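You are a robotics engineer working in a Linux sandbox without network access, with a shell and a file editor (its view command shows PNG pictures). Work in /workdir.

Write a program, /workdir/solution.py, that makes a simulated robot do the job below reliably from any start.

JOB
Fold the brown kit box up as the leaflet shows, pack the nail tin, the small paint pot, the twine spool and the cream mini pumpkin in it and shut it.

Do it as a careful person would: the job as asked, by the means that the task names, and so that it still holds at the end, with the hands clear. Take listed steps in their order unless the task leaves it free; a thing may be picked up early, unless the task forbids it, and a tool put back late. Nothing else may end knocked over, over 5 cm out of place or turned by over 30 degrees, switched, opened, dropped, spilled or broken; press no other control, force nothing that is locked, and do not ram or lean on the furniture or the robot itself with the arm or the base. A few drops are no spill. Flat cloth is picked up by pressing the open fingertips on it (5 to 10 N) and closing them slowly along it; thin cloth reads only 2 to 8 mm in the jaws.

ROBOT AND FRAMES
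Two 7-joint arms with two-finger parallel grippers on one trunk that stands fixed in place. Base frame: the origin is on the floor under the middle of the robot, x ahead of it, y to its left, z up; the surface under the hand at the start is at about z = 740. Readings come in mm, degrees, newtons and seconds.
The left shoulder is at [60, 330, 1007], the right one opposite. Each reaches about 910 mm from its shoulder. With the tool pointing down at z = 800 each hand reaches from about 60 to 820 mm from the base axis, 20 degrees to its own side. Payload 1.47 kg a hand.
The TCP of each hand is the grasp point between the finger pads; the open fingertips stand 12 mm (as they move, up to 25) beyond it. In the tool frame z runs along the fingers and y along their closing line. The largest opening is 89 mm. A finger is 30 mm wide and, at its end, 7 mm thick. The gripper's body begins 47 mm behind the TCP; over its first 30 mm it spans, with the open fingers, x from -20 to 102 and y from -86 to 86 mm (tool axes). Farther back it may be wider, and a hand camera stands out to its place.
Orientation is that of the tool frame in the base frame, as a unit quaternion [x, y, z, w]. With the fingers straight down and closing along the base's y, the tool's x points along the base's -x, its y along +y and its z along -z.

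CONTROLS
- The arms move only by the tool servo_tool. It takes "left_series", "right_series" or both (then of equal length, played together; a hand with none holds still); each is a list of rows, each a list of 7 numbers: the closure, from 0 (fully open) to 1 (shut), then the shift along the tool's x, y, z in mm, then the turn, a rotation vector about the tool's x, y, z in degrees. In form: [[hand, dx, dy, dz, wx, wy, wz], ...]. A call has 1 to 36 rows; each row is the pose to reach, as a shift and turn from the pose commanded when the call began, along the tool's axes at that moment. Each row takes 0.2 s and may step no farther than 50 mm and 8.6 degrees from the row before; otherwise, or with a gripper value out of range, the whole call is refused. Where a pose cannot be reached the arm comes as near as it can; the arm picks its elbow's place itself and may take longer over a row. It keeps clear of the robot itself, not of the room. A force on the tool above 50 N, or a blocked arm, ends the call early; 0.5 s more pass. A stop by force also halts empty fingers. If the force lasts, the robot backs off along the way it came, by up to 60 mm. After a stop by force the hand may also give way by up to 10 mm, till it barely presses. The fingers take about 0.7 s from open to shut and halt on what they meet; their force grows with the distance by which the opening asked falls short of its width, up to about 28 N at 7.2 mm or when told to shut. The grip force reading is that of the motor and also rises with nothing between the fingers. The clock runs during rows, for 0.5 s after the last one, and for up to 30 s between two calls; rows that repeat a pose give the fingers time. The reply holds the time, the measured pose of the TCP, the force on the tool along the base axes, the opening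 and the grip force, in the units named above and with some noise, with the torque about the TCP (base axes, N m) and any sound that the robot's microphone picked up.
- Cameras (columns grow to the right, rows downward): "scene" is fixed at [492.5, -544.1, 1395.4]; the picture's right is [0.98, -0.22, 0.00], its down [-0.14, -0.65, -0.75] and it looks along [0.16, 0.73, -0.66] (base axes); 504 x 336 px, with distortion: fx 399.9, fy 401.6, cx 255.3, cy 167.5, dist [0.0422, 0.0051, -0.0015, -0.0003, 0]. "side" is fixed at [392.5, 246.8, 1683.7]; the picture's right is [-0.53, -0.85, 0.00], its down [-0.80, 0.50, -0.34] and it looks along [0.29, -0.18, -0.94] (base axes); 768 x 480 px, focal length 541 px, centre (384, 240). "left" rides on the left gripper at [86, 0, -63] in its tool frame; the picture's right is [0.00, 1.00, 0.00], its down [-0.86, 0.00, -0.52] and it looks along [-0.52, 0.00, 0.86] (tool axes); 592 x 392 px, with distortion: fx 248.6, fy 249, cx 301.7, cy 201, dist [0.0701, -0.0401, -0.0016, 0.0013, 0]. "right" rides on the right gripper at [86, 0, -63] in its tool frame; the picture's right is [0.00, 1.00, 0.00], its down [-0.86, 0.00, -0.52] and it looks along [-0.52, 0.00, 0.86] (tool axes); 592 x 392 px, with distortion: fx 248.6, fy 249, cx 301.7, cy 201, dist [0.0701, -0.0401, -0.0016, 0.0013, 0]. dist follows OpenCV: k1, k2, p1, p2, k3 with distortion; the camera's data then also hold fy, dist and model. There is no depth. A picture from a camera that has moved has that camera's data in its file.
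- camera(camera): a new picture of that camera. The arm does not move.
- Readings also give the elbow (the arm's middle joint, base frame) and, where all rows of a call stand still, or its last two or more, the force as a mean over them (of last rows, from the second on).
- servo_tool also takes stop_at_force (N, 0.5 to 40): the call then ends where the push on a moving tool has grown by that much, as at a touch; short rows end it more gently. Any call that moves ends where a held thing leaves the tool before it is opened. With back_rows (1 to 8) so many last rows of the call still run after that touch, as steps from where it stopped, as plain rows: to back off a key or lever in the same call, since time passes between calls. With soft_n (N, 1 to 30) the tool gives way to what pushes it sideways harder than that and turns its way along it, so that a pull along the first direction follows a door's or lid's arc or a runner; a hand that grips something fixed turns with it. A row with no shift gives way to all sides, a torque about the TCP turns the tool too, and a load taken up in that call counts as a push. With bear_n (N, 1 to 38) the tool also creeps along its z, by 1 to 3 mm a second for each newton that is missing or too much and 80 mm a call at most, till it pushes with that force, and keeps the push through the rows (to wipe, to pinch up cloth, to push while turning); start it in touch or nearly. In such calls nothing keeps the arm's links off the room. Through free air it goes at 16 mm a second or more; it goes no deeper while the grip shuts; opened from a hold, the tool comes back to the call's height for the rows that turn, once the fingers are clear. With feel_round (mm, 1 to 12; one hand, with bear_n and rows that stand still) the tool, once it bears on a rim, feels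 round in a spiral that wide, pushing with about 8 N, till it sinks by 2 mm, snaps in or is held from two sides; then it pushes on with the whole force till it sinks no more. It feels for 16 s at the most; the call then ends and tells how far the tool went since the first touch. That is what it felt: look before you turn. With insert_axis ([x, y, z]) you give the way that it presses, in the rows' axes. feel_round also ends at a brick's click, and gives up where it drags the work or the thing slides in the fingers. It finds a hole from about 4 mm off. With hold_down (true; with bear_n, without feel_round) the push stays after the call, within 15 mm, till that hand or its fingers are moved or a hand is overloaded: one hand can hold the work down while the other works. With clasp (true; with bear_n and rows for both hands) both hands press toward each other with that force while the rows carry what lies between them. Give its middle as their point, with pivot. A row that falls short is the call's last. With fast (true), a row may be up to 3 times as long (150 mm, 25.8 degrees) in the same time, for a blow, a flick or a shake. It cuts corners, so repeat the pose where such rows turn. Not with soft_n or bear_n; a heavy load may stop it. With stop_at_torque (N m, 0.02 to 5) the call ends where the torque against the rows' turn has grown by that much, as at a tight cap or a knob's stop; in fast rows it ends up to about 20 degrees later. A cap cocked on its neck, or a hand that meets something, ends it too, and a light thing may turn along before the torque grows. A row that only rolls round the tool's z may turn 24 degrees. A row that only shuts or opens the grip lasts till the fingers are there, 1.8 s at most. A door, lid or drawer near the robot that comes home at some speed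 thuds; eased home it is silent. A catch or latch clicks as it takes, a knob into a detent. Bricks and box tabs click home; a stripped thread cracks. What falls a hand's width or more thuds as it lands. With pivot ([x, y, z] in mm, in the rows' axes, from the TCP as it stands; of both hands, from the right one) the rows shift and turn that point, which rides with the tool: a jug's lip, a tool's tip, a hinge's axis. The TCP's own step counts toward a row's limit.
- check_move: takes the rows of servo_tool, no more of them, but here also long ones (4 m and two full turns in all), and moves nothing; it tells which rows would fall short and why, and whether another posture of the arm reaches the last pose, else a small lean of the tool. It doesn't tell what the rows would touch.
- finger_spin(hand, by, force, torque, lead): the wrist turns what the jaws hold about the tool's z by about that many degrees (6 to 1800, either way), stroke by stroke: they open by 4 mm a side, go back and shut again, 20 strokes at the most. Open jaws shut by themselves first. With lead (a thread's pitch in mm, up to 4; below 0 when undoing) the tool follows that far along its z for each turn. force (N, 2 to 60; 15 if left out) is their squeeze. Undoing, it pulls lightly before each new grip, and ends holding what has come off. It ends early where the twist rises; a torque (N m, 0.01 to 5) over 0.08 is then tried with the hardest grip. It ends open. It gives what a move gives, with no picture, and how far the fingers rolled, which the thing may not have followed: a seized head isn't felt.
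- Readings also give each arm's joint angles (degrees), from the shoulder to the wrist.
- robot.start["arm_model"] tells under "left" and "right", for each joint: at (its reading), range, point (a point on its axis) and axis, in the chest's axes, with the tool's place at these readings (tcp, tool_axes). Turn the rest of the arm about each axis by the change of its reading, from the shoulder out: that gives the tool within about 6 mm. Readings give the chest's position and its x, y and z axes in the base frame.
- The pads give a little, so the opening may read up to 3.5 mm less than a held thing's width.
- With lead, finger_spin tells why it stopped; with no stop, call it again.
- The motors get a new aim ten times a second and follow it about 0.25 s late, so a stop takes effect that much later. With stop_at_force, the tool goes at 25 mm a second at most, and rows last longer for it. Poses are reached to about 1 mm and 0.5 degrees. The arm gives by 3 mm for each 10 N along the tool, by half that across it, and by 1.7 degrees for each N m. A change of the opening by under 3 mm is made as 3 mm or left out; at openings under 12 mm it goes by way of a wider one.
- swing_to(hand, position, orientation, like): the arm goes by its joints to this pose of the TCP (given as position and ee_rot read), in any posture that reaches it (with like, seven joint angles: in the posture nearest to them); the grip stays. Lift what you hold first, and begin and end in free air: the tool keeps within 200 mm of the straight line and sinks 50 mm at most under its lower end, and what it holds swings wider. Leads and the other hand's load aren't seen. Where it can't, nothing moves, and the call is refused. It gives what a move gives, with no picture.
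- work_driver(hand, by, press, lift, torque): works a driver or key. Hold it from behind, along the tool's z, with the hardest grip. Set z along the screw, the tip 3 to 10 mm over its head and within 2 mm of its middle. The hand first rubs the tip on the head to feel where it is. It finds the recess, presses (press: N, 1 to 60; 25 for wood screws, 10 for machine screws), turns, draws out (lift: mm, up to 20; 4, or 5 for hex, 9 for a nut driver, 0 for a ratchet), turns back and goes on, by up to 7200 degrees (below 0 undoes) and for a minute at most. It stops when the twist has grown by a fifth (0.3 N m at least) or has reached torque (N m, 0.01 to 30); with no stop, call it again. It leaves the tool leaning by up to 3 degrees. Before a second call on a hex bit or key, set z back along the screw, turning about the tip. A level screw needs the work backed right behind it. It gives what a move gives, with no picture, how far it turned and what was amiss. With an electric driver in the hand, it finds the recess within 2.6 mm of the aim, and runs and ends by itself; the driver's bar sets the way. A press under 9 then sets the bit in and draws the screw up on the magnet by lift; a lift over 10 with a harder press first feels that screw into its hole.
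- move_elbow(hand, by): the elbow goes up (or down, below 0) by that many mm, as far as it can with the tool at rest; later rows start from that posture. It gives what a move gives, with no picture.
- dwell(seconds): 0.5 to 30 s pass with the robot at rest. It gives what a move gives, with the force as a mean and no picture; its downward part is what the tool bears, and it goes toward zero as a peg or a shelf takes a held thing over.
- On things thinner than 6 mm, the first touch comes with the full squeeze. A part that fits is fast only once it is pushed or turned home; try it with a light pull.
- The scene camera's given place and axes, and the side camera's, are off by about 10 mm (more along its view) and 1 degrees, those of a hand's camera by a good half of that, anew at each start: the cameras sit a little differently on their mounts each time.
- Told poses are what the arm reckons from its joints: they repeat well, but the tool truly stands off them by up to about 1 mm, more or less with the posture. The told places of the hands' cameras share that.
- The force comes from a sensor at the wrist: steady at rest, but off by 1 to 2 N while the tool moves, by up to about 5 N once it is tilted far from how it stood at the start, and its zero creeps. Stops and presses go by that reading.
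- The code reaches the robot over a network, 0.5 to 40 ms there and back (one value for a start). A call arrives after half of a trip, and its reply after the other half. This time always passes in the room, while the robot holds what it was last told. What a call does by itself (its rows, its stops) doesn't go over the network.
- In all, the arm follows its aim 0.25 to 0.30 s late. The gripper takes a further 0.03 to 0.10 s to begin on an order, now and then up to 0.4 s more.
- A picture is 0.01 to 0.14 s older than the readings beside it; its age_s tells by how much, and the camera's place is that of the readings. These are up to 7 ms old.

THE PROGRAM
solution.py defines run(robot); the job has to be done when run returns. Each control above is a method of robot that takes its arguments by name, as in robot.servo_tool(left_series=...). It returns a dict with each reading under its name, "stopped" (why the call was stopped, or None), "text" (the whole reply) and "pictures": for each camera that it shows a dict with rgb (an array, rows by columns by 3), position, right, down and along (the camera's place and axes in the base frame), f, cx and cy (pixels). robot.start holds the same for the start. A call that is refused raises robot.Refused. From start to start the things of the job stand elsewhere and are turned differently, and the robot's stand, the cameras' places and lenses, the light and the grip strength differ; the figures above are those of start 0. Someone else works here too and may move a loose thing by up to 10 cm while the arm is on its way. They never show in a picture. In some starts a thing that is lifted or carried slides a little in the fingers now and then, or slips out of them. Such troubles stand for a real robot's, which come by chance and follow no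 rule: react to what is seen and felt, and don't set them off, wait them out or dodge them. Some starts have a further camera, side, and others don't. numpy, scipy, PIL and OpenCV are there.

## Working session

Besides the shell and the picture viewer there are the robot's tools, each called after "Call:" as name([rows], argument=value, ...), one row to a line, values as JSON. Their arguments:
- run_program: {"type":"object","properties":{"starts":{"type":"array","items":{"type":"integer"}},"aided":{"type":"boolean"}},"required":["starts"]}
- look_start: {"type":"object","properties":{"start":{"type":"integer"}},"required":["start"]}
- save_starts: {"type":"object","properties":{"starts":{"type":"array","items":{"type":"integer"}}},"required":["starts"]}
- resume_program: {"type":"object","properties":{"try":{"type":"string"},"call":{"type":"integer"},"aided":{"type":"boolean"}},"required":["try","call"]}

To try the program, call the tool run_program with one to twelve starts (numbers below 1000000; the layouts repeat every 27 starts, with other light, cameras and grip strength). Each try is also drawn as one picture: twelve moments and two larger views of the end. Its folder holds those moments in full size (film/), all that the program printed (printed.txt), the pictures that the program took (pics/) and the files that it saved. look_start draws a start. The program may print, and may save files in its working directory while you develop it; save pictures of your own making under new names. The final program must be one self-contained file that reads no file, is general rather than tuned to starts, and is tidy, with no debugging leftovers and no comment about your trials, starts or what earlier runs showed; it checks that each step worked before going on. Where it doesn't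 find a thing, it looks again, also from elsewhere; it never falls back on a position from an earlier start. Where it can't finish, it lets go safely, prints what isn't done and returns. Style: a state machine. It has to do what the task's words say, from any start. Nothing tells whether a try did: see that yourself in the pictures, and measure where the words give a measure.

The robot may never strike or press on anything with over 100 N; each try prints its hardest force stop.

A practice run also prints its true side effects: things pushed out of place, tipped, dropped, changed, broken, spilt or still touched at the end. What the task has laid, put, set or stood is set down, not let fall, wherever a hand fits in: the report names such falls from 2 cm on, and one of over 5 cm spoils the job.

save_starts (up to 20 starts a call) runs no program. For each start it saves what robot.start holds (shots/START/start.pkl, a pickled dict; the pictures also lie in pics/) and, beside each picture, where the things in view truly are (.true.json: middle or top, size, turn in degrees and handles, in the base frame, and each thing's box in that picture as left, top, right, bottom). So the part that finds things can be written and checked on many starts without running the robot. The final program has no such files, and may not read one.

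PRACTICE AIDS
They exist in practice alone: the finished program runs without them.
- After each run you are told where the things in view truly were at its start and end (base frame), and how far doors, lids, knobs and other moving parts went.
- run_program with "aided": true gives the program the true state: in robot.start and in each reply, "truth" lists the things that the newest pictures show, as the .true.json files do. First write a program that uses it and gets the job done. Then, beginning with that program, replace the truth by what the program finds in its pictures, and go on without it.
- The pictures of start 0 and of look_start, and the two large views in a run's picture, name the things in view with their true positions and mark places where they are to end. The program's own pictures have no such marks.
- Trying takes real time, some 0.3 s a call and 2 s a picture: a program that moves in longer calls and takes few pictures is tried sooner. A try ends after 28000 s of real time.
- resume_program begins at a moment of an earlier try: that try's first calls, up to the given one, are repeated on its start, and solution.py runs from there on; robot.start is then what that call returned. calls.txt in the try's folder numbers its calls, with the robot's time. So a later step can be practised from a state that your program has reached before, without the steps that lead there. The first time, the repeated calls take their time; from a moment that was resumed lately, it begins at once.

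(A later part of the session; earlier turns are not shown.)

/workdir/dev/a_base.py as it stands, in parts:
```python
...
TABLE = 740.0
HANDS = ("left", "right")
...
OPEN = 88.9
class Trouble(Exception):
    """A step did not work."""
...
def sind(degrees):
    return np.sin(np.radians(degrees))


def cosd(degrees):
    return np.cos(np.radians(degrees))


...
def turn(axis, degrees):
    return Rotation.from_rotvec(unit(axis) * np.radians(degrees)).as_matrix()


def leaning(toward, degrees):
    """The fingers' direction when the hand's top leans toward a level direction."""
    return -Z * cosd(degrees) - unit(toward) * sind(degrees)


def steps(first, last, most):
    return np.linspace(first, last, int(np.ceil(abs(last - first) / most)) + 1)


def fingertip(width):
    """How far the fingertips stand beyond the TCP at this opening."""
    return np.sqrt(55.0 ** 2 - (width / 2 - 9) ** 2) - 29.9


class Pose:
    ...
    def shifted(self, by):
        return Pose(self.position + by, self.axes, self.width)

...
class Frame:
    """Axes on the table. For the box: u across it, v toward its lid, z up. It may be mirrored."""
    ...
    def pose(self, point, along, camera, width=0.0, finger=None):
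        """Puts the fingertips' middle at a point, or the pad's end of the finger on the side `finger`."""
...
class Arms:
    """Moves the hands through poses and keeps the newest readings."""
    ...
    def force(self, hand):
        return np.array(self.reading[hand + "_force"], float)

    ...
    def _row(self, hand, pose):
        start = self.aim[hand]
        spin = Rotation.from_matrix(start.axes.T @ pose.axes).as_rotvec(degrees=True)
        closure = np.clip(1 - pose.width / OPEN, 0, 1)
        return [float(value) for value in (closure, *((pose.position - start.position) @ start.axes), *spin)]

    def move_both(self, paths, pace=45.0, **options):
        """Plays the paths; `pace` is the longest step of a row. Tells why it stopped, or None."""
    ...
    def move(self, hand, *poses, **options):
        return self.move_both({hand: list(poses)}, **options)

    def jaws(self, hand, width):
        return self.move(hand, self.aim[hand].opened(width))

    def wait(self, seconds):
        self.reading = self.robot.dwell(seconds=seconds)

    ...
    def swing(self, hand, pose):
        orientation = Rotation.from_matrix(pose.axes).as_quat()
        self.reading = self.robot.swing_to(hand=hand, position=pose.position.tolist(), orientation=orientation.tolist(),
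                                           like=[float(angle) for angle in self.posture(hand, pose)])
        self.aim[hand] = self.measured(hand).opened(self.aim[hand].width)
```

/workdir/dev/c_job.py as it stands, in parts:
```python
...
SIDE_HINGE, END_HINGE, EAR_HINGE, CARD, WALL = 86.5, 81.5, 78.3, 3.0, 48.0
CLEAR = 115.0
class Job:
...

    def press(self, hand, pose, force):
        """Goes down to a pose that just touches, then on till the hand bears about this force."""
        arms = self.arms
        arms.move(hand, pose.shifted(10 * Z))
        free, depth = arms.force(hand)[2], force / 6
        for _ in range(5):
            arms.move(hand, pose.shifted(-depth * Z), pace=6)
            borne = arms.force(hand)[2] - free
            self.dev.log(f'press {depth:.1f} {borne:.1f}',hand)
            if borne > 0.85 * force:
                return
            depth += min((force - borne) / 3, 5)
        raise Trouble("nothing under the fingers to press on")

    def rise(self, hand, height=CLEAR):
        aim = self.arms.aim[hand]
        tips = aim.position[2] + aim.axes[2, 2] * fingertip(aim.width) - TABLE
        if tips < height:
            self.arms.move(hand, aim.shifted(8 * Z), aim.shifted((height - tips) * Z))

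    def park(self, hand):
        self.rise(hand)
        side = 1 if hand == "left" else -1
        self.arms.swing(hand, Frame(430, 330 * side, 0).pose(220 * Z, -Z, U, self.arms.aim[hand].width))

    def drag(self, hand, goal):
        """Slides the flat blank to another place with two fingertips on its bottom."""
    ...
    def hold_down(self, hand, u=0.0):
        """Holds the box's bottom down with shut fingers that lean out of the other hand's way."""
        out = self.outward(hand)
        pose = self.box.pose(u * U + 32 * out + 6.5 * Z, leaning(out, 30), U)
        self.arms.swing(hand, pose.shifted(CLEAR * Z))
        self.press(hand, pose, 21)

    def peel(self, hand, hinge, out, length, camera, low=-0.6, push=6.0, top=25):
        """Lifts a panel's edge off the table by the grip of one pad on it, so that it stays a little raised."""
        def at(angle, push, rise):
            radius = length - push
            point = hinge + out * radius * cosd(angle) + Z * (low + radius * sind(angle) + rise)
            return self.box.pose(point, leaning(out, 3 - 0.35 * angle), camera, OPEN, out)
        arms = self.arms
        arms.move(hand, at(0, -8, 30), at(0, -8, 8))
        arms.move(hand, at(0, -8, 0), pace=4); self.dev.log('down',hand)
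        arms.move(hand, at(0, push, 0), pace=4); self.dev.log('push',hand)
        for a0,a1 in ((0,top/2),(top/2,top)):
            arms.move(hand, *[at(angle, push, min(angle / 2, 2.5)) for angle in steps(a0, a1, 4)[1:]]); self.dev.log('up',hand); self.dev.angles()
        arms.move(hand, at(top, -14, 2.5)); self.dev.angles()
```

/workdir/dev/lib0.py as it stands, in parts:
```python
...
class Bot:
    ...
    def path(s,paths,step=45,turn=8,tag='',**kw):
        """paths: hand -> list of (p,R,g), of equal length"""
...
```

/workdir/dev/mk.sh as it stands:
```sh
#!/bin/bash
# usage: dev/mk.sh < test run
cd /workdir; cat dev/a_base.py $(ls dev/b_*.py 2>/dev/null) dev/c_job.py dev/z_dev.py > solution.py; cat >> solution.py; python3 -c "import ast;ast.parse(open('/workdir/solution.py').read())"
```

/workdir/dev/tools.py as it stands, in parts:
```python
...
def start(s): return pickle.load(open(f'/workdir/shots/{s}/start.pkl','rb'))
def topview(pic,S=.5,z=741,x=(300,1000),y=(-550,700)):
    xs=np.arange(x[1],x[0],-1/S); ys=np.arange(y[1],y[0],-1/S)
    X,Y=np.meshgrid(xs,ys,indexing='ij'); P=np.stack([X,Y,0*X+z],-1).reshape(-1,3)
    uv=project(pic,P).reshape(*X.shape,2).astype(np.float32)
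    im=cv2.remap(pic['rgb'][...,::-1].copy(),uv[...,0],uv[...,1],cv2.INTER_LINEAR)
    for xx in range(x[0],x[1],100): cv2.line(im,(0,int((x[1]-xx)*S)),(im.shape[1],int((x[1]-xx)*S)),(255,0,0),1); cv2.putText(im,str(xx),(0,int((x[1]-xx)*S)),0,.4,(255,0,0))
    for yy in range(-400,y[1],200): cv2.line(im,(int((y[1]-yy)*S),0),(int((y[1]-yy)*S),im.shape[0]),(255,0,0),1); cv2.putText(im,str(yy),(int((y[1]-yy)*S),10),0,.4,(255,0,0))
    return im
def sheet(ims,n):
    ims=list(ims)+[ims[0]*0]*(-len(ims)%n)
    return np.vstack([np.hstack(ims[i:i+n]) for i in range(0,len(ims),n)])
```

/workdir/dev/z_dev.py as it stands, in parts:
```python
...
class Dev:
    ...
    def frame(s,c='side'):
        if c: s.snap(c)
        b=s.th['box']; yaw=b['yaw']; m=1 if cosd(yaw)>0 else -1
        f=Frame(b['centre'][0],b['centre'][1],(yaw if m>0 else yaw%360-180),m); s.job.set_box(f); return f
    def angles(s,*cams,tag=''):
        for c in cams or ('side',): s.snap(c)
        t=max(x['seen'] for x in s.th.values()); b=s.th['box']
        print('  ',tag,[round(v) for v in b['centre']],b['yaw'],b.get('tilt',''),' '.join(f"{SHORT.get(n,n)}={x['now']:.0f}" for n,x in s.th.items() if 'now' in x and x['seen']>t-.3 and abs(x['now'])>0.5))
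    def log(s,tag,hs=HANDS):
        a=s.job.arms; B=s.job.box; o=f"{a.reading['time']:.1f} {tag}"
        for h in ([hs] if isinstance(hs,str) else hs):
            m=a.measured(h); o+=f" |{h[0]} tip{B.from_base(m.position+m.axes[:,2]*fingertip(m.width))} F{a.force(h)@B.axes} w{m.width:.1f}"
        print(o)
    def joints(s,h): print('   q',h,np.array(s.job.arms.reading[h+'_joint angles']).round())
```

Call:
run_program(starts=[15], aided=true)

```text
start 15: the program ran to its end; ended at 31 s after 27 calls; force stops 0; side effects: kit box is still touched; picture: runs/014_start15/film.png
truly, at the start (base frame, mm): brown kit box middle [544.0, 51.0, 741.0], turned 169.0 degrees; nail tin middle [733.0, 9.0, 753.0], turned -32.0 degrees; brown kit box inside top [544.0, 50.0, 743.0], turned 169.0 degrees; small paint pot middle [772.0, 210.0, 757.0], turned -19.0 degrees; twine spool middle [787.0, 92.0, 757.0], turned 103.0 degrees; cream mini pumpkin middle [818.0, -106.0, 758.0], turned 15.0 degrees; brown kit box right front ear middle [455.0, 177.0, 741.0], turned to -0.0 degrees (shut 90.0, open 0.0); brown kit box right lid wing middle [407.0, -136.0, 741.0], turned to 0.0 degrees (shut 90.0, open 0.0); brown kit box inner wall middle [574.0, 209.0, 741.0], turned to 0.0 degrees (shut 90.0, open 0.0); brown kit box lid middle [506.0, -151.0, 741.0], turned to 0.0 degrees (shut 90.0, open 0.0); brown kit box wall top middle [569.0, 182.0, 741.0], turned to -0.0 degrees (shut 90.0, open 0.0); brown kit box front wall middle [564.0, 155.0, 741.0], turned to -0.0 degrees (shut 90.0, open 0.0); brown kit box right back ear middle [416.0, -32.0, 741.0], turned to 0.0 degrees (shut 90.0, open 0.0); brown kit box back wall middle [525.0, -53.0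, 741.0], turned to -0.0 degrees (shut 90.0, open 0.0); brown kit box lid flap middle [488.0, -246.0, 741.0], turned to 0.0 degrees (shut 90.0, open 0.0); brown kit box right side middle [435.0, 72.0, 741.0], turned to 0.0 degrees (shut 90.0, open 0.0)
truly, at the end (base frame, mm): brown kit box middle [526.0, 59.0, 741.0], turned 173.0 degrees; nail tin middle [733.0, 9.0, 753.0], turned -32.0 degrees; brown kit box inside top [526.0, 58.0, 743.0], turned 173.0 degrees; small paint pot middle [772.0, 210.0, 757.0], turned -19.0 degrees; twine spool middle [787.0, 92.0, 757.0], turned 103.0 degrees; cream mini pumpkin middle [818.0, -106.0, 758.0], turned 15.0 degrees; brown kit box left side middle [636.0, 47.0, 742.0], turned to 0.1 degrees (shut 90.0, open 0.0); brown kit box back wall middle [514.0, -46.0, 741.0], turned to 0.0 degrees (shut 90.0, open 0.0); brown kit box left front ear middle [648.0, 153.0, 742.0], turned to 0.0 degrees (shut 90.0, open 0.0); brown kit box left back ear middle [623.0, -58.0, 742.0], turned to 0.1 degrees (shut 90.0, open 0.0); brown kit box front wall middle [538.0, 165.0, 742.0], turned to 0.0 degrees (shut 90.0, open 0.0); brown kit box right side middle [416.0, 72.0, 742.0], turned to 0.0 degrees (shut 90.0, open 0.0); brown kit box right back ear middle [404.0, -32.0, 742.0], turned to 0.0 degrees (shut 90.0, open 0.0); brown kit box wall top middle [541.0, 192.0, 742.0], turned to 0.0 degrees (shut 90.0, open 0.0); brown kit box inner wall middle [544.0, 218.0, 742.0], turned to 0.0 degrees (shut 90.0, open 0.0); brown kit box lid middle [502.0, -145.0, 742.0], turned to -0.0 degrees (shut 90.0, open 0.0)
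truly, parts that move: brown kit box right front ear turns from 90 (shut) to 0 (open) degrees: -0 at the start, -0 to -0 on the way, 0 at the end; brown kit box right lid wing turns from 90 (shut) to 0 (open) degrees: 0 at the start, 0 to 0 on the way, 0 at the end; brown kit box inner wall turns from 90 (shut) to 0 (open) degrees: 0 at the start, 0 to 0 on the way, 0 at the end; brown kit box lid turns from 90 (shut) to 0 (open) degrees: 0 at the start, 0 to 0 on the way, -0 at the end; brown kit box wall top turns from 90 (shut) to 0 (open) degrees: -0 at the start, -0 to -0 on the way, 0 at the end; brown kit box front wall turns from 90 (shut) to 0 (open) degrees: -0 at the start, -0 to -0 on the way, 0 at the end; brown kit box right back ear turns from 90 (shut) to 0 (open) degrees: 0 at the start, 0 to 0 on the way, 0 at the end; brown kit box back wall turns from 90 (shut) to 0 (open) degrees: -0 at the start, -0 to -0 on the way, 0 at the end
   q left [  0. -19.  -0. 136.  -0.  64.   0.]
10.4 press 1.5 1.7 |r tip[-0.4 -0.5  2.7] F[-1.  -0.1  1.8] w88.9
11.2 press 3.9 5.2 |r tip[-0.1 -0.6  2.5] F[-1.8  1.5  5.3] w88.9
12.0 press 5.2 7.0 |r tip[ 0.2 -1.   2.7] F[-2.3  1.8  7.1] w88.9
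12.7 press 5.9 8.0 |r tip[ 0.4 -1.1  2.6] F[-2.6  1.3  8.1] w88.9
   q right [38. 30.  3. 93. -2. 57. 42.]
    [527, 57, 742] 172.0 0 
19.0 press 3.5 3.8 |r tip[11.  32.4  4.5] F[-0.5 -0.3  3.6] w0.0
19.8 press 8.5 9.7 |r tip[11.7 31.7  3.7] F[-2.1  1.   9.5] w0.0
20.6 press 12.3 15.1 |r tip[11.8 31.6  3.2] F[-3.4  2.3 14.9] w0.0
21.3 press 14.2 19.4 |r tip[11.9 31.5  3.2] F[-4.8  3.7 19.2] w0.0
   q right [  4.  36.  30. 118.  30.  14.   6.]
   q left [ 25.  34.  -2.  87.   2.  60. 104.]
26.2 down |l tip[ 99.  -45.3   3.1] F[-0.6 -0.3  2.3] w88.9
27.6 push |l tip[ 89.5 -47.8   4.6] F[ 9.8 -0.8  0.6] w88.9
29.0 up |l tip[ 87.1 -48.6  10.7] F[ 9.4 -1.7 -1.9] w88.9
    [526, 59, 741] 173.0 0 sL=13
30.3 up |l tip[ 80.1 -45.8  15.7] F[-0.2  0.3 -0.1] w88.9
    [526, 59, 741] 173.0 0 
    [526, 59, 741] 173.0 0
```

```bash
cd /workdir && python3 - <<'EOF'
import sys; sys.path.insert(0,'dev')
from tools import *
ims=[]
for s in (15,0,18,7,11,23):
    st=start(s)
    ims.append(topview(st['pictures']['side'],S=.5,x=(300,950),y=(-500,600)))
cv2.imwrite('pics/a.png',sheet(ims,3))
EOF
```

```text
(no output)
```

View /workdir/pics/a.png

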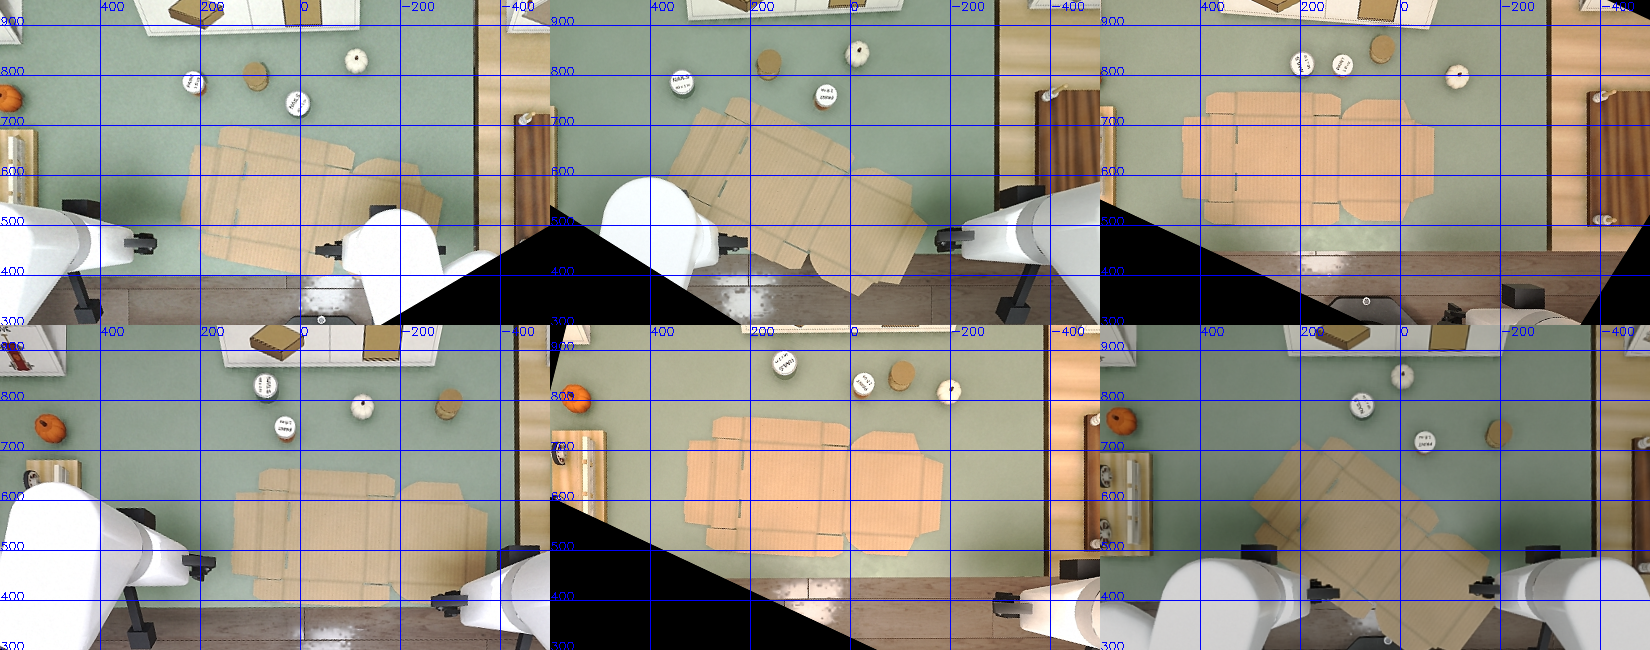

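```bash
cd /workdir && python3 - <<'EOF'
s=open('dev/c_job.py').read()
s=s[:s.index("    def peel(")]
s=s.replace("            self.dev.log(f'press {depth:.1f} {borne:.1f}',hand)\n","")
s=s.replace("free, depth = arms.force(hand)[2], force / 6","free, depth = arms.force(hand)[2], force / 2.5")
s=s.replace("depth += min((force - borne) / 3, 5)","depth += min((force - borne) / 1.8, 6)")
s+='''    def under_edge(self, hinge, out, length, angle, lean, camera, width=OPEN, bite=13.0):
        """The pose in which the outer pad bears a panel that stands at this angle: on its edge, later on its face."""
        along = out * cosd(angle) + Z * sind(angle)
        edge = hinge + Z * CARD / 2 + length * along + CARD / 2 * (out * sind(angle) - Z * cosd(angle))
        slope = along if angle > 90 - lean else -leaning(out, lean)
        return self.box.pose(edge - bite * slope, leaning(out, lean), camera, width, out)

    def side_pose(self, sign, angle):
        return self.under_edge(sign * SIDE_HINGE * U - 45 * V, sign * U, 48.5, angle, 25, -V)

    def crease_side(self, sign, first):
        arms, hand = self.arms, self.front_hand
        for a0,a1 in ((first,45),(45,90),(90,137)):
            arms.move(hand, *[self.side_pose(sign, angle) for angle in steps(a0, a1, 9)]); self.dev.log('side',hand); self.dev.angles()
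        arms.wait(8)
        arms.move(hand, *[self.side_pose(sign, angle) for angle in steps(137, 62, 12)])
        self.rise(hand)

    def near_side(self):
        arms, hand = self.arms, self.front_hand
        below = self.side_pose(-1, 0).shifted(-13 * Z)
        above = below.shifted(-70 * below.axes[:, 2])
        arms.swing(hand, above.shifted(60 * Z))
        arms.move(hand, above, below); self.dev.log('below',hand)
        self.crease_side(-1, 0)
'''
open('dev/c_job.py','w').write(s)
EOF
dev/mk.sh <<'EOF'
def run(robot):
    j=Job(robot); d=Dev(j); d.frame(None); a=j.arms
    FH,LH=j.front_hand,j.lid_hand
    j.park(FH)
    j.drag(LH,Frame(475,65,0,-1))
    d.frame(); d.angles()
    j.hold_down(LH,20); d.log('hold',LH)
    j.near_side(); d.joints(FH); d.angles()
    j.rise(LH)
    for X in (435,455,475):
      for yc in (40,110):
        B=j.box; j.box=Frame(X,yc,0,-1); p=j.side_pose(-1,0).shifted(-13*Z); j.box=B
        print(X,yc,robot.check_move(left_series=[a._row(FH,p)])['text'][:200])
EOF
```

```text
(no output)
```

Call:
run_program(starts=[15], aided=true)

```text
start 15: the program ran to its end; ended at 44 s after 32 calls; force stops 0; side effects: none; picture: runs/015_start15/film.png
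truly, at the start (base frame, mm): brown kit box middle [544.0, 51.0, 741.0], turned 169.0 degrees; nail tin middle [733.0, 9.0, 753.0], turned -32.0 degrees; brown kit box inside top [544.0, 50.0, 743.0], turned 169.0 degrees; small paint pot middle [772.0, 210.0, 757.0], turned -19.0 degrees; twine spool middle [787.0, 92.0, 757.0], turned 103.0 degrees; cream mini pumpkin middle [818.0, -106.0, 758.0], turned 15.0 degrees; brown kit box right front ear middle [455.0, 177.0, 741.0], turned to -0.0 degrees (shut 90.0, open 0.0); brown kit box right lid wing middle [407.0, -136.0, 741.0], turned to 0.0 degrees (shut 90.0, open 0.0); brown kit box inner wall middle [574.0, 209.0, 741.0], turned to 0.0 degrees (shut 90.0, open 0.0); brown kit box lid middle [506.0, -151.0, 741.0], turned to 0.0 degrees (shut 90.0, open 0.0); brown kit box wall top middle [569.0, 182.0, 741.0], turned to -0.0 degrees (shut 90.0, open 0.0); brown kit box front wall middle [564.0, 155.0, 741.0], turned to -0.0 degrees (shut 90.0, open 0.0); brown kit box right back ear middle [416.0, -32.0, 741.0], turned to 0.0 degrees (shut 90.0, open 0.0); brown kit box back wall middle [525.0, -53.0, 741.0], turned to -0.0 degrees (shut 90.0, open 0.0); brown kit box lid flap middle [488.0, -246.0, 741.0], turned to 0.0 degrees (shut 90.0, open 0.0); brown kit box right side middle [435.0, 72.0, 741.0], turned to 0.0 degrees (shut 90.0, open 0.0)
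truly, at the end (base frame, mm): brown kit box middle [496.0, 65.0, 742.0], turned 174.0 degrees; nail tin middle [733.0, 9.0, 753.0], turned -32.0 degrees; brown kit box inside top [496.0, 63.0, 743.0], turned 174.0 degrees; small paint pot middle [772.0, 210.0, 757.0], turned -19.0 degrees; twine spool middle [787.0, 92.0, 757.0], turned 103.0 degrees; cream mini pumpkin middle [818.0, -106.0, 758.0], turned 15.0 degrees; brown kit box right side middle [402.0, 75.0, 764.0], turned to 69.3 degrees (shut 90.0, open 0.0); brown kit box right front ear middle [414.0, 182.0, 764.0], turned to 0.0 degrees (shut 90.0, open 0.0); brown kit box back wall middle [484.0, -41.0, 742.0], turned to 0.0 degrees (shut 90.0, open 0.0); brown kit box front wall middle [508.0, 170.0, 742.0], turned to 0.0 degrees (shut 90.0, open 0.0); brown kit box left side middle [606.0, 52.0, 742.0], turned to 0.0 degrees (shut 90.0, open 0.0); brown kit box right back ear middle [390.0, -29.0, 764.0], turned to 0.2 degrees (shut 90.0, open 0.0); brown kit box wall top middle [511.0, 197.0, 742.0], turned to 0.0 degrees (shut 90.0, open 0.0); brown kit box left back ear middle [594.0, -52.0, 742.0], turned to 0.0 degrees (shut 90.0, open 0.0); brown kit box inner wall middle [514.0, 224.0, 742.0], turned to 0.0 degrees (shut 90.0, open 0.0); brown kit box lid middle [473.0, -140.0, 742.0], turned to -0.0 degrees (shut 90.0, open 0.0)
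truly, parts that move: brown kit box right front ear turns from 90 (shut) to 0 (open) degrees: -0 at the start, -0 to -0 on the way, 0 at the end; brown kit box right lid wing turns from 90 (shut) to 0 (open) degrees: 0 at the start, 0 to 0 on the way, 0 at the end; brown kit box inner wall turns from 90 (shut) to 0 (open) degrees: 0 at the start, 0 to 0 on the way, 0 at the end; brown kit box lid turns from 90 (shut) to 0 (open) degrees: 0 at the start, 0 to 0 on the way, -0 at the end; brown kit box wall top turns from 90 (shut) to 0 (open) degrees: -0 at the start, -0 to -0 on the way, 0 at the end; brown kit box front wall turns from 90 (shut) to 0 (open) degrees: -0 at the start, -0 to -0 on the way, 0 at the end; brown kit box right back ear turns from 90 (shut) to 0 (open) degrees: 0 at the start, 0 to 0.2 on the way, 0.2 at the end; brown kit box back wall turns from 90 (shut) to 0 (open) degrees: -0 at the start, -0 to -0 on the way, 0 at the end
    [492, 64, 742] 175.0 0 
19.1 hold |r tip[21.4 30.6  3.3] F[-5.2  2.6 18.9] w0.0
24.9 below |l tip[-89.1 -44.8  -6.2] F[0.  0.3 0.3] w88.9
26.7 side |l tip[-79.6 -46.5  39.3] F[-4.9 -2.1 -2.9] w88.9
    [498, 66, 741] 174.0 0 sR=30
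28.5 side |l tip[-50.2 -44.7  55.2] F[-5.2 -0.1  0.6] w88.9
    [500, 66, 741] 173.0 0 sR=71
30.5 side |l tip[-22.4 -43.9  47.3] F[-3.3 -0.4  3.9] w88.9
    [500, 66, 741] 173.0 0 sR=118
   q left [-21. -16.  58. 155.   3.  12. 120.]
    [500, 66, 741] 173.0 0 sR=69
435 40 every row is in reach
435 110 every row is in reach
455 40 every row is in reach
455 110 every row is in reach
475 40 every row is in reach
475 110 every row is in reach
```

```bash
cd /workdir && python3 - <<'EOF'
s=open('dev/c_job.py').read()
a=s.index("    def press("); b=s.index("    def rise(")
s=s[:a]+'''    def press(self, hand, pose, force):
        """Goes down to a pose that just touches, then on till the hand bears this force, straight down."""
        arms = self.arms
        arms.move(hand, pose.shifted(10 * Z))
        free, offset = arms.force(hand), -Z * force / 3
        for _ in range(6):
            arms.move(hand, pose.shifted(offset), pace=6)
            borne = arms.force(hand) - free
            self.dev.log(f'press {offset} {borne}',hand)
            if borne[2] > 0.85 * force and np.hypot(*borne[:2]) < 0.12 * force:
                return offset
            deeper = np.clip((force - borne[2]) / 2, -3, 6)
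            offset = offset + np.append(0.4 * borne[:2] * (1 + deeper / max(-offset[2], 3)), -deeper)
        if borne[2] < force / 2:
            raise Trouble("nothing under the fingers to press on")
        return offset

'''+s[b:]
open('dev/c_job.py','w').write(s)
EOF
dev/mk.sh <<'EOF'
def run(robot):
    j=Job(robot); d=Dev(j); d.frame(None); a=j.arms
    FH,LH=j.front_hand,j.lid_hand
    j.park(FH)
    a.swing(LH, j.box.pose(CLEAR * Z, -Z, U, OPEN))
    off=j.press(LH, j.box.pose(CARD * Z, -Z, U, OPEN), 12); d.angles()
    p=a.aim[LH]
    for dx in (5,10,15,25,45):
        a.move(LH,p.shifted([-dx,0,0]),pace=10); d.log(f'drag {dx}',LH); d.angles()
    j.rise(LH); d.angles()
    d.frame(None); j.hold_down(LH,20); d.angles()
    p=a.aim[LH]
    for dx in (5,10,20):
        a.move(LH,p.shifted([-dx,0,0]),pace=10); d.log(f'drag {dx}',LH); d.angles()
EOF
```

```text
(no output)
```

Call:
run_program(starts=[15], aided=true)

```text
start 15: the program ran to its end; ended at 27 s after 33 calls; force stops 0; side effects: kit box is still touched; picture: runs/016_start15/film.png
truly, at the start (base frame, mm): brown kit box middle [544.0, 51.0, 741.0], turned 169.0 degrees; nail tin middle [733.0, 9.0, 753.0], turned -32.0 degrees; brown kit box inside top [544.0, 50.0, 743.0], turned 169.0 degrees; small paint pot middle [772.0, 210.0, 757.0], turned -19.0 degrees; twine spool middle [787.0, 92.0, 757.0], turned 103.0 degrees; cream mini pumpkin middle [818.0, -106.0, 758.0], turned 15.0 degrees; brown kit box right front ear middle [455.0, 177.0, 741.0], turned to -0.0 degrees (shut 90.0, open 0.0); brown kit box right lid wing middle [407.0, -136.0, 741.0], turned to 0.0 degrees (shut 90.0, open 0.0); brown kit box inner wall middle [574.0, 209.0, 741.0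], turned to 0.0 degrees (shut 90.0, open 0.0); brown kit box lid middle [506.0, -151.0, 741.0], turned to 0.0 degrees (shut 90.0, open 0.0); brown kit box wall top middle [569.0, 182.0, 741.0], turned to -0.0 degrees (shut 90.0, open 0.0); brown kit box front wall middle [564.0, 155.0, 741.0], turned to -0.0 degrees (shut 90.0, open 0.0); brown kit box right back ear middle [416.0, -32.0, 741.0], turned to 0.0 degrees (shut 90.0, open 0.0); brown kit box back wall middle [525.0, -53.0, 741.0], turned to -0.0 degrees (shut 90.0, open 0.0); brown kit box lid flap middle [488.0, -246.0, 741.0], turned to 0.0 degrees (shut 90.0, open 0.0); brown kit box right side middle [435.0, 72.0, 741.0], turned to 0.0 degrees (shut 90.0, open 0.0)
truly, at the end (base frame, mm): brown kit box middle [490.0, 52.0, 741.0], turned 170.0 degrees; nail tin middle [733.0, 9.0, 753.0], turned -32.0 degrees; brown kit box inside top [490.0, 50.0, 743.0], turned 170.0 degrees; small paint pot middle [772.0, 210.0, 757.0], turned -19.0 degrees; twine spool middle [787.0, 92.0, 757.0], turned 103.0 degrees; cream mini pumpkin middle [818.0, -106.0, 758.0], turned 15.0 degrees; brown kit box back wall middle [473.0, -52.0, 742.0], turned to 0.0 degrees (shut 90.0, open 0.0); brown kit box left side middle [599.0, 34.0, 742.0], turned to 0.0 degrees (shut 90.0, open 0.0); brown kit box left back ear middle [582.0, -70.0, 742.0], turned to 0.0 degrees (shut 90.0, open 0.0); brown kit box right side middle [381.0, 70.0, 742.0], turned to 0.0 degrees (shut 90.0, open 0.0); brown kit box right back ear middle [364.0, -34.0, 742.0], turned to 0.1 degrees (shut 90.0, open 0.0); brown kit box front wall middle [508.0, 156.0, 742.0], turned to 0.0 degrees (shut 90.0, open 0.0); brown kit box lid middle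 [456.0, -152.0, 742.0], turned to -0.0 degrees (shut 90.0, open 0.0); brown kit box left front ear middle [617.0, 139.0, 742.0], turned to 0.0 degrees (shut 90.0, open 0.0); brown kit box wall top middle [512.0, 183.0, 742.0], turned to -0.0 degrees (shut 90.0, open 0.0); brown kit box left lid wing middle [555.0, -171.0, 742.0], turned to 0.0 degrees (shut 90.0, open 0.0)
truly, parts that move: brown kit box right front ear turns from 90 (shut) to 0 (open) degrees: -0 at the start, -0 to -0 on the way, 0 at the end; brown kit box right lid wing turns from 90 (shut) to 0 (open) degrees: 0 at the start, 0 to 0 on the way, 0 at the end; brown kit box inner wall turns from 90 (shut) to 0 (open) degrees: 0 at the start, 0 to 0 on the way, -0 at the end; brown kit box lid turns from 90 (shut) to 0 (open) degrees: 0 at the start, 0 to 0 on the way, -0 at the end; brown kit box wall top turns from 90 (shut) to 0 (open) degrees: -0 at the start, -0 to -0 on the way, -0 at the end; brown kit box front wall turns from 90 (shut) to 0 (open) degrees: -0 at the start, -0 to -0 on the way, 0 at the end; brown kit box right back ear turns from 90 (shut) to 0 (open) degrees: 0 at the start, 0 to 0.1 on the way, 0.1 at the end; brown kit box back wall turns from 90 (shut) to 0 (open) degrees: -0 at the start, -0 to -0 on the way, 0 at the end
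10.7 press [-0. -0. -4.] [-1.8 -1.2  6. ] |r tip[-0.1 -0.8  2.6] F[-1.7  1.6  6.1] w88.9
11.4 press [-1.3 -0.8 -7. ] [-0.9 -0.2  8.4] |r tip[-0.1 -0.7  2.5] F[-1.   0.4  8.5] w88.9
12.2 press [-1.7 -0.9 -8.8] [-0.9 -1.2 11.2] |r tip[-0.1 -0.6  2.4] F[-0.9  1.4 11.3] w88.9
12.9 press [-2.1 -1.4 -9.2] [-1.  -1.2 11.1] |r tip[-0.1 -0.6  2.4] F[-0.9  1.4 11.2] w88.9
13.7 press [-2.5 -1.9 -9.6] [-0.4 -0.5 12.2] |r tip[-0.1 -0.3  2.4] F[-0.5  0.6 12.3] w88.9
    [545, 52, 741] 169.0 0 
14.5 drag 5 |r tip[-1.6  1.2  2.1] F[ 3.7  0.5 10.1] w88.9
    [543, 52, 741] 169.0 0 
15.3 drag 10 |r tip[-7.7  2.7  2.1] F[2.9 0.3 8. ] w88.9
    [537, 52, 741] 169.0 0 
16.1 drag 15 |r tip[-12.5   3.5   1.8] F[ 3.3 -0.1  9.4] w88.9
    [533, 52, 741] 169.0 0 
16.9 drag 25 |r tip[-22.3   5.2   1.5] F[ 3.3 -0.4  8.6] w88.9
    [523, 53, 741] 170.0 0 
17.9 drag 45 |r tip[-42.1   8.5   1.3] F[2.7 0.3 8.5] w88.9
    [504, 54, 741] 170.0 0 
18.9 !! stopped in row 3 (right hand): the held thing left the tool; the commanded pose is now the measured one stopped in row 3 (right hand): the held thing left the tool; the commanded pose is now the measured one |r tip[-47.   11.6  59.4] F[ 0.1  0.3 -0.6] w88.9
    [502, 53, 742] 171.0 0 
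22.8 press [-0. -0. -7.] [-2.  -1.8  9.4] |r tip[20.8 30.6  3.9] F[-1.3  0.2  8.9] w0.0
23.7 press [ -1.5  -1.3 -12.8] [-4.1 -2.6 17.4] |r tip[20.9 30.3  3.4] F[-3.2  1.3 16.9] w0.0
24.5 press [ -3.3  -2.5 -14.6] [-1.1 -0.4 18.7] |r tip[20.9 30.3  3.4] F[-0.6 -1.3 18.2] w0.0
    [503, 54, 741] 171.0 0 
25.3 drag 5 |r tip[20.5 31.   3.5] F[ 4.7 -4.5 15.8] w0.0
    [502, 53, 741] 171.0 0 
26.1 drag 10 |r tip[16.5 32.7  3.5] F[ 6.2 -2.8 16.3] w0.0
    [499, 52, 741] 171.0 0 
26.9 drag 20 |r tip[ 7.9 34.6  3.6] F[ 7.2 -2.8 15.9] w0.0
    [490, 52, 741] 170.0 0
```

```bash
cd /workdir && cat > dev/c_job.py <<'EOF'

# ---------------------------------------------------------------- the job

SIDE_HINGE, END_HINGE, EAR_HINGE, CARD, WALL = 86.5, 81.5, 78.3, 3.0, 48.0
CLEAR = 115.0


class Job:
    def __init__(self, robot):
        self.arms = Arms(robot)
        self.box = None
        self.pressed = {}

    def set_box(self, frame):
        self.box = frame
        self.lid_hand, self.front_hand = HANDS if frame.mirror > 0 else HANDS[::-1]

    def outward(self, hand):
        """The direction along the box toward this hand's end."""
        return V if hand == self.lid_hand else -V

    def press(self, poses, force):
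        """Goes down to poses that just touch, then on till each hand bears this force, straight down."""
        arms = self.arms
        arms.move_both({hand: [pose.shifted(10 * Z)] for hand, pose in poses.items()})
        free = {hand: arms.force(hand) for hand in poses}
        offsets = {hand: np.array([-0.1, 0, -0.55]) * force for hand in poses}
        for _ in range(5):
            arms.move_both({hand: [pose.shifted(offsets[hand])] for hand, pose in poses.items()}, pace=8)
            self.pressed.update(offsets)
            borne = {hand: arms.force(hand) - free[hand] for hand in poses}
            if all(f[2] > 0.85 * force and np.hypot(*f[:2]) < 0.5 + 0.07 * force for f in borne.values()):
                return
            for hand, f in borne.items():
                offsets[hand] = offsets[hand] + np.append(0.6 * f[:2], -np.clip((force - f[2]) / 1.6, -3, 6))
        if min(f[2] for f in borne.values()) < force / 2:
            raise Trouble("nothing under the fingers to press on")

    def rise(self, *hands, height=CLEAR):
        """Eases off what the hands press on and takes them straight up."""
        arms = self.arms
        for _ in range(2):
            paths = {}
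            for hand in hands:
                eased = arms.aim[hand].shifted(-self.pressed.pop(hand, 0 * Z))
                tips = eased.position[2] + eased.axes[2, 2] * fingertip(eased.width) - TABLE
                paths[hand] = [eased, eased.shifted(5 * Z), eased.shifted(max(height - tips, 5) * Z)]
            if not arms.move_both(paths):
                return

    def park(self, hand):
        self.rise(hand)
        side = 1 if hand == "left" else -1
        self.arms.swing(hand, Frame(430, 330 * side, 0).pose(220 * Z, -Z, U, self.arms.aim[hand].width))

    def holding_pose(self, frame, hand, u, away):
        out = self.outward(hand)
        return frame.pose(u * U + away * out + 6.5 * Z, leaning(out, 30), U)

    def drag(self, goal):
        """Slides the flat blank to another place with a hand on its front wall and one on its back wall."""
        arms, start = self.arms, self.box
        poses = {hand: self.holding_pose(start, hand, 0, 108) for hand in HANDS}
        for hand in HANDS:
            arms.swing(hand, poses[hand].shifted(CLEAR * Z))
        self.press(poses, 10)
        count = max(np.linalg.norm(goal.origin - start.origin) / 14, abs(goal.heading - start.heading) / 4)
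        frames = [Frame(*(start.origin + part * (goal.origin - start.origin))[:2],
                        start.heading + part * (goal.heading - start.heading), start.mirror)
                  for part in steps(0, 1, 1 / max(count, 1))]
        arms.move_both({hand: [self.holding_pose(frame, hand, 0, 108).shifted(self.pressed[hand]) for frame in frames]
                        for hand in HANDS})
        self.rise(*HANDS)

    def hold_down(self, hand, u=0.0):
        """Holds the box's bottom down with shut fingers that lean out of the other hand's way."""
        pose = self.holding_pose(self.box, hand, u, 32)
        self.travel(hand, pose.shifted(CLEAR * Z))
        self.press({hand: pose}, 25)

    def travel(self, hand, pose):
        """Goes through free air: by the joints where the hand has far to go or to turn."""
        aim = self.arms.aim[hand]
        spin = np.degrees(Rotation.from_matrix(aim.axes.T @ pose.axes).magnitude())
        if spin > 60 or np.linalg.norm(pose.position - aim.position) > 250:
            self.arms.swing(hand, pose)
        self.arms.move(hand, pose)

    def under_edge(self, hinge, out, length, angle, lean, camera, width=OPEN, bite=13.0):
        """The pose in which the outer pad bears a panel that stands at this angle: on its edge, later on its face."""
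        along = out * cosd(angle) + Z * sind(angle)
        edge = hinge + Z * CARD / 2 + length * along + CARD / 2 * (out * sind(angle) - Z * cosd(angle))
        slope = along if angle > 90 - lean else -leaning(out, lean)
        return self.box.pose(edge - bite * slope, leaning(out, lean), camera, width, out)

    def side_pose(self, sign, angle):
        return self.under_edge(sign * SIDE_HINGE * U - 45 * V, sign * U, 48.5, angle, 28, -V)

    def crease_side(self, sign, first):
        arms, hand = self.arms, self.front_hand
        for a0,a1 in ((first,62),(62,139)):
            arms.move(hand, *[self.side_pose(sign, angle) for angle in steps(a0, a1, 9)]); self.dev.log('side'); self.dev.angles()
        arms.wait(8)
        arms.move(hand, *[self.side_pose(sign, angle) for angle in steps(139, 62, 12)])
        self.rise(hand)

    def near_side(self):
        arms, hand = self.arms, self.front_hand
        self.hold_down(self.lid_hand, 20)
        below = self.side_pose(-1, 0).shifted(-13 * Z)
        above = below.shifted(-70 * below.axes[:, 2])
        self.travel(hand, above.shifted(60 * Z))
        arms.move(hand, above, below)
        self.crease_side(-1, 0)
        self.rise(self.lid_hand)

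    def side_grip(self, frame, angle, tilt=0.0, width=0.0):
        """The lid hand's pose on the near side, which stands at `angle`; the blank is tilted about that side's crease."""
        along = -U * cosd(angle - tilt) + Z * sind(angle - tilt)
        return frame.pose(-SIDE_HINGE * U + 45 * V + Z * CARD / 2 + 22 * along, -along, V, width)

    def far_side(self, angle, goal):
        arms, holder, hand = self.arms, self.lid_hand, self.front_hand
        grip = self.side_grip(self.box, angle, width=30)
        self.travel(holder, grip.shifted(-90 * grip.axes[:, 2]))
        arms.move(holder, grip, self.side_grip(self.box, angle)); arms.jaws(holder,0); self.dev.log('grip',holder); self.dev.angles()
        self.travel(hand, goal.pose([130,-45,CLEAR],leaning(U,28),-V,OPEN,U))
        arms.move(holder, self.side_grip(goal, angle), self.side_grip(goal, angle, 11), pace=15); self.dev.log('tilt',holder); self.dev.angles()
        print(self.dev.th['left side']['centre'],self.dev.th['right side']['centre'])
        self.set_box(goal)
        below = self.side_pose(1, 17)
        arms.move(hand, below.shifted(-70 * below.axes[:, 2] + 12 * goal.axes[:, 0]), below.shifted(12 * goal.axes[:, 0]), below); self.dev.log('under',hand); self.dev.angles('right','left')
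        arms.move(holder, self.side_grip(goal, angle, 5))
        free = self.side_grip(goal, angle, 5, 30)
        arms.move(holder, free); self.dev.angles()
        arms.move(holder, free.shifted(-90 * free.axes[:, 2]))
        self.hold_down(holder, 10); self.dev.angles()
        self.crease_side(1, 17)
EOF
dev/mk.sh <<'EOF'
def run(robot):
    j=Job(robot); d=Dev(j); d.frame(None); a=j.arms
    FH,LH=j.front_hand,j.lid_hand
    j.drag(Frame(480,65,0,-1))
    d.frame(); d.angles()
    j.near_side(); d.frame(); d.angles()
    j.far_side(d.th['right side']['now'],Frame(450,65,0,-1)); d.angles()
EOF
```

```text
(no output)
```

Call:
run_program(starts=[15], aided=true)

```text
start 15: the program crashed; ended at 44 s after 28 calls; force stops 0; side effects: none; picture: runs/017_start15/film.png
truly, at the start (base frame, mm): brown kit box middle [544.0, 51.0, 741.0], turned 169.0 degrees; nail tin middle [733.0, 9.0, 753.0], turned -32.0 degrees; brown kit box inside top [544.0, 50.0, 743.0], turned 169.0 degrees; small paint pot middle [772.0, 210.0, 757.0], turned -19.0 degrees; twine spool middle [787.0, 92.0, 757.0], turned 103.0 degrees; cream mini pumpkin middle [818.0, -106.0, 758.0], turned 15.0 degrees; brown kit box right front ear middle [455.0, 177.0, 741.0], turned to -0.0 degrees (shut 90.0, open 0.0); brown kit box right lid wing middle [407.0, -136.0, 741.0], turned to 0.0 degrees (shut 90.0, open 0.0); brown kit box inner wall middle [574.0, 209.0, 741.0], turned to 0.0 degrees (shut 90.0, open 0.0); brown kit box lid middle [506.0, -151.0, 741.0], turned to 0.0 degrees (shut 90.0, open 0.0); brown kit box wall top middle [569.0, 182.0, 741.0], turned to -0.0 degrees (shut 90.0, open 0.0); brown kit box front wall middle [564.0, 155.0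, 741.0], turned to -0.0 degrees (shut 90.0, open 0.0); brown kit box right back ear middle [416.0, -32.0, 741.0], turned to 0.0 degrees (shut 90.0, open 0.0); brown kit box back wall middle [525.0, -53.0, 741.0], turned to -0.0 degrees (shut 90.0, open 0.0); brown kit box lid flap middle [488.0, -246.0, 741.0], turned to 0.0 degrees (shut 90.0, open 0.0); brown kit box right side middle [435.0, 72.0, 741.0], turned to 0.0 degrees (shut 90.0, open 0.0)
truly, at the end (base frame, mm): brown kit box middle [489.0, 64.0, 742.0], turned 178.0 degrees; nail tin middle [733.0, 9.0, 753.0], turned -32.0 degrees; brown kit box inside top [489.0, 62.0, 743.0], turned 178.0 degrees; small paint pot middle [772.0, 210.0, 757.0], turned -19.0 degrees; twine spool middle [787.0, 92.0, 757.0], turned 103.0 degrees; cream mini pumpkin middle [818.0, -106.0, 758.0], turned 15.0 degrees; brown kit box right side middle [397.0, 68.0, 765.0], turned to 76.7 degrees (shut 90.0, open 0.0); brown kit box right front ear middle [402.0, 175.0, 765.0], turned to 0.0 degrees (shut 90.0, open 0.0); brown kit box back wall middle [485.0, -42.0, 742.0], turned to -0.0 degrees (shut 90.0, open 0.0); brown kit box front wall middle [493.0, 170.0, 741.0], turned to 0.0 degrees (shut 90.0, open 0.0); brown kit box right back ear middle [393.0, -37.0, 765.0], turned to 0.0 degrees (shut 90.0, open 0.0); brown kit box wall top middle [495.0, 197.0, 742.0], turned to 0.1 degrees (shut 90.0, open 0.0); brown kit box left side middle [600.0, 60.0, 742.0], turned to 0.0 degrees (shut 90.0, open 0.0); brown kit box left back ear middle [595.0, -46.0, 742.0], turned to 0.0 degrees (shut 90.0, open 0.0); brown kit box inner wall middle [496.0, 224.0, 742.0], turned to -0.0 degrees (shut 90.0, open 0.0); brown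 kit box lid middle [481.0, -142.0, 741.0], turned to 0.0 degrees (shut 90.0, open 0.0)
truly, parts that move: brown kit box right front ear turns from 90 (shut) to 0 (open) degrees: -0 at the start, -0 to -0 on the way, 0 at the end; brown kit box right lid wing turns from 90 (shut) to 0 (open) degrees: 0 at the start, 0 to 0.1 on the way, 0.1 at the end; brown kit box inner wall turns from 90 (shut) to 0 (open) degrees: 0 at the start, 0 to 0 on the way, -0 at the end; brown kit box lid turns from 90 (shut) to 0 (open) degrees: 0 at the start, 0 to 0 on the way, 0 at the end; brown kit box wall top turns from 90 (shut) to 0 (open) degrees: -0 at the start, -0 to 0.1 on the way, 0.1 at the end; brown kit box front wall turns from 90 (shut) to 0 (open) degrees: -0 at the start, -0 to -0 on the way, 0 at the end; brown kit box right back ear turns from 90 (shut) to 0 (open) degrees: 0 at the start, 0 to 0 on the way, 0 at the end; brown kit box back wall turns from 90 (shut) to 0 (open) degrees: -0 at the start, -0 to -0 on the way, -0 at the end
    [488, 64, 742] 178.0 0 
27.0 side |l tip[-66.9 -45.8  52.3] F[-5.1 -1.2 -0.3] w88.9 |r tip[19.9 31.2  3.3] F[ 0.7 -2.4 20.5] w0.0
    [491, 65, 741] 178.0 0 sR=55
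29.6 side |l tip[-22.  -44.8  48.8] F[-2.8  0.1  3.1] w88.9 |r tip[20.  31.3  3.3] F[ 0.7 -2.2 20.8] w0.0
    [491, 65, 741] 178.0 0 sR=130
    [489, 64, 742] 178.0 0 sR=77
Traceback (most recent call last):
  File "solution.py", line 358, in run
    j.far_side(d.th['right side']['now'],Frame(450,65,0,-1)); d.angles()
    ~~~~~~~~~~^^^^^^^^^^^^^^^^^^^^^^^^^^^^^^^^^^^^^^^^^^^^^^
  File "solution.py", line 298, in far_side
    self.travel(holder, grip.shifted(-90 * grip.axes[:, 2]))
    ~~~~~~~~~~~^^^^^^^^^^^^^^^^^^^^^^^^^^^^^^^^^^^^^^^^^^^^^
  File "solution.py", line 259, in travel
    self.arms.swing(hand, pose)
    ~~~~~~~~~~~~~~~^^^^^^^^^^^^
  File "solution.py", line 171, in swing
    self.reading = self.robot.swing_to(hand=hand, position=pose.position.tolist(), orientation=orientation.tolist(),
                   ~~~~~~~~~~~~~~~~~~~^^^^^^^^^^^^^^^^^^^^^^^^^^^^^^^^^^^^^^^^^^^^^^^^^^^^^^^^^^^^^^^^^^^^^^^^^^^^^^
Refused: it found no way there; nothing moved
```

```bash
cd /workdir && python3 - <<'EOF'
s=open('dev/c_job.py').read()
s=s.replace('''        grip = self.side_grip(self.box, angle, width=30)
        self.travel(holder''','''        grip = self.side_grip(self.box, angle, width=30)
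        self.travel(hand, goal.pose([130,-100,CLEAR],leaning(U,28),-V,OPEN,U))
        self.travel(holder''')
s=s.replace("        self.travel(hand, goal.pose([130,-45,CLEAR],leaning(U,28),-V,OPEN,U))\n","")
open('dev/c_job.py','w').write(s)
EOF
dev/mk.sh <<'EOF'
def run(robot):
    j=Job(robot); d=Dev(j); d.frame(); a=j.arms
    FH,LH=j.front_hand,j.lid_hand
    j.far_side(d.th['right side']['now'],Frame(450,65,0,-1)); d.angles()
EOF
tail -3 runs/017_start15/calls.txt
```

```text
25 43.4 s servo_tool
26 43.4 s camera
27 43.5 s camera
```

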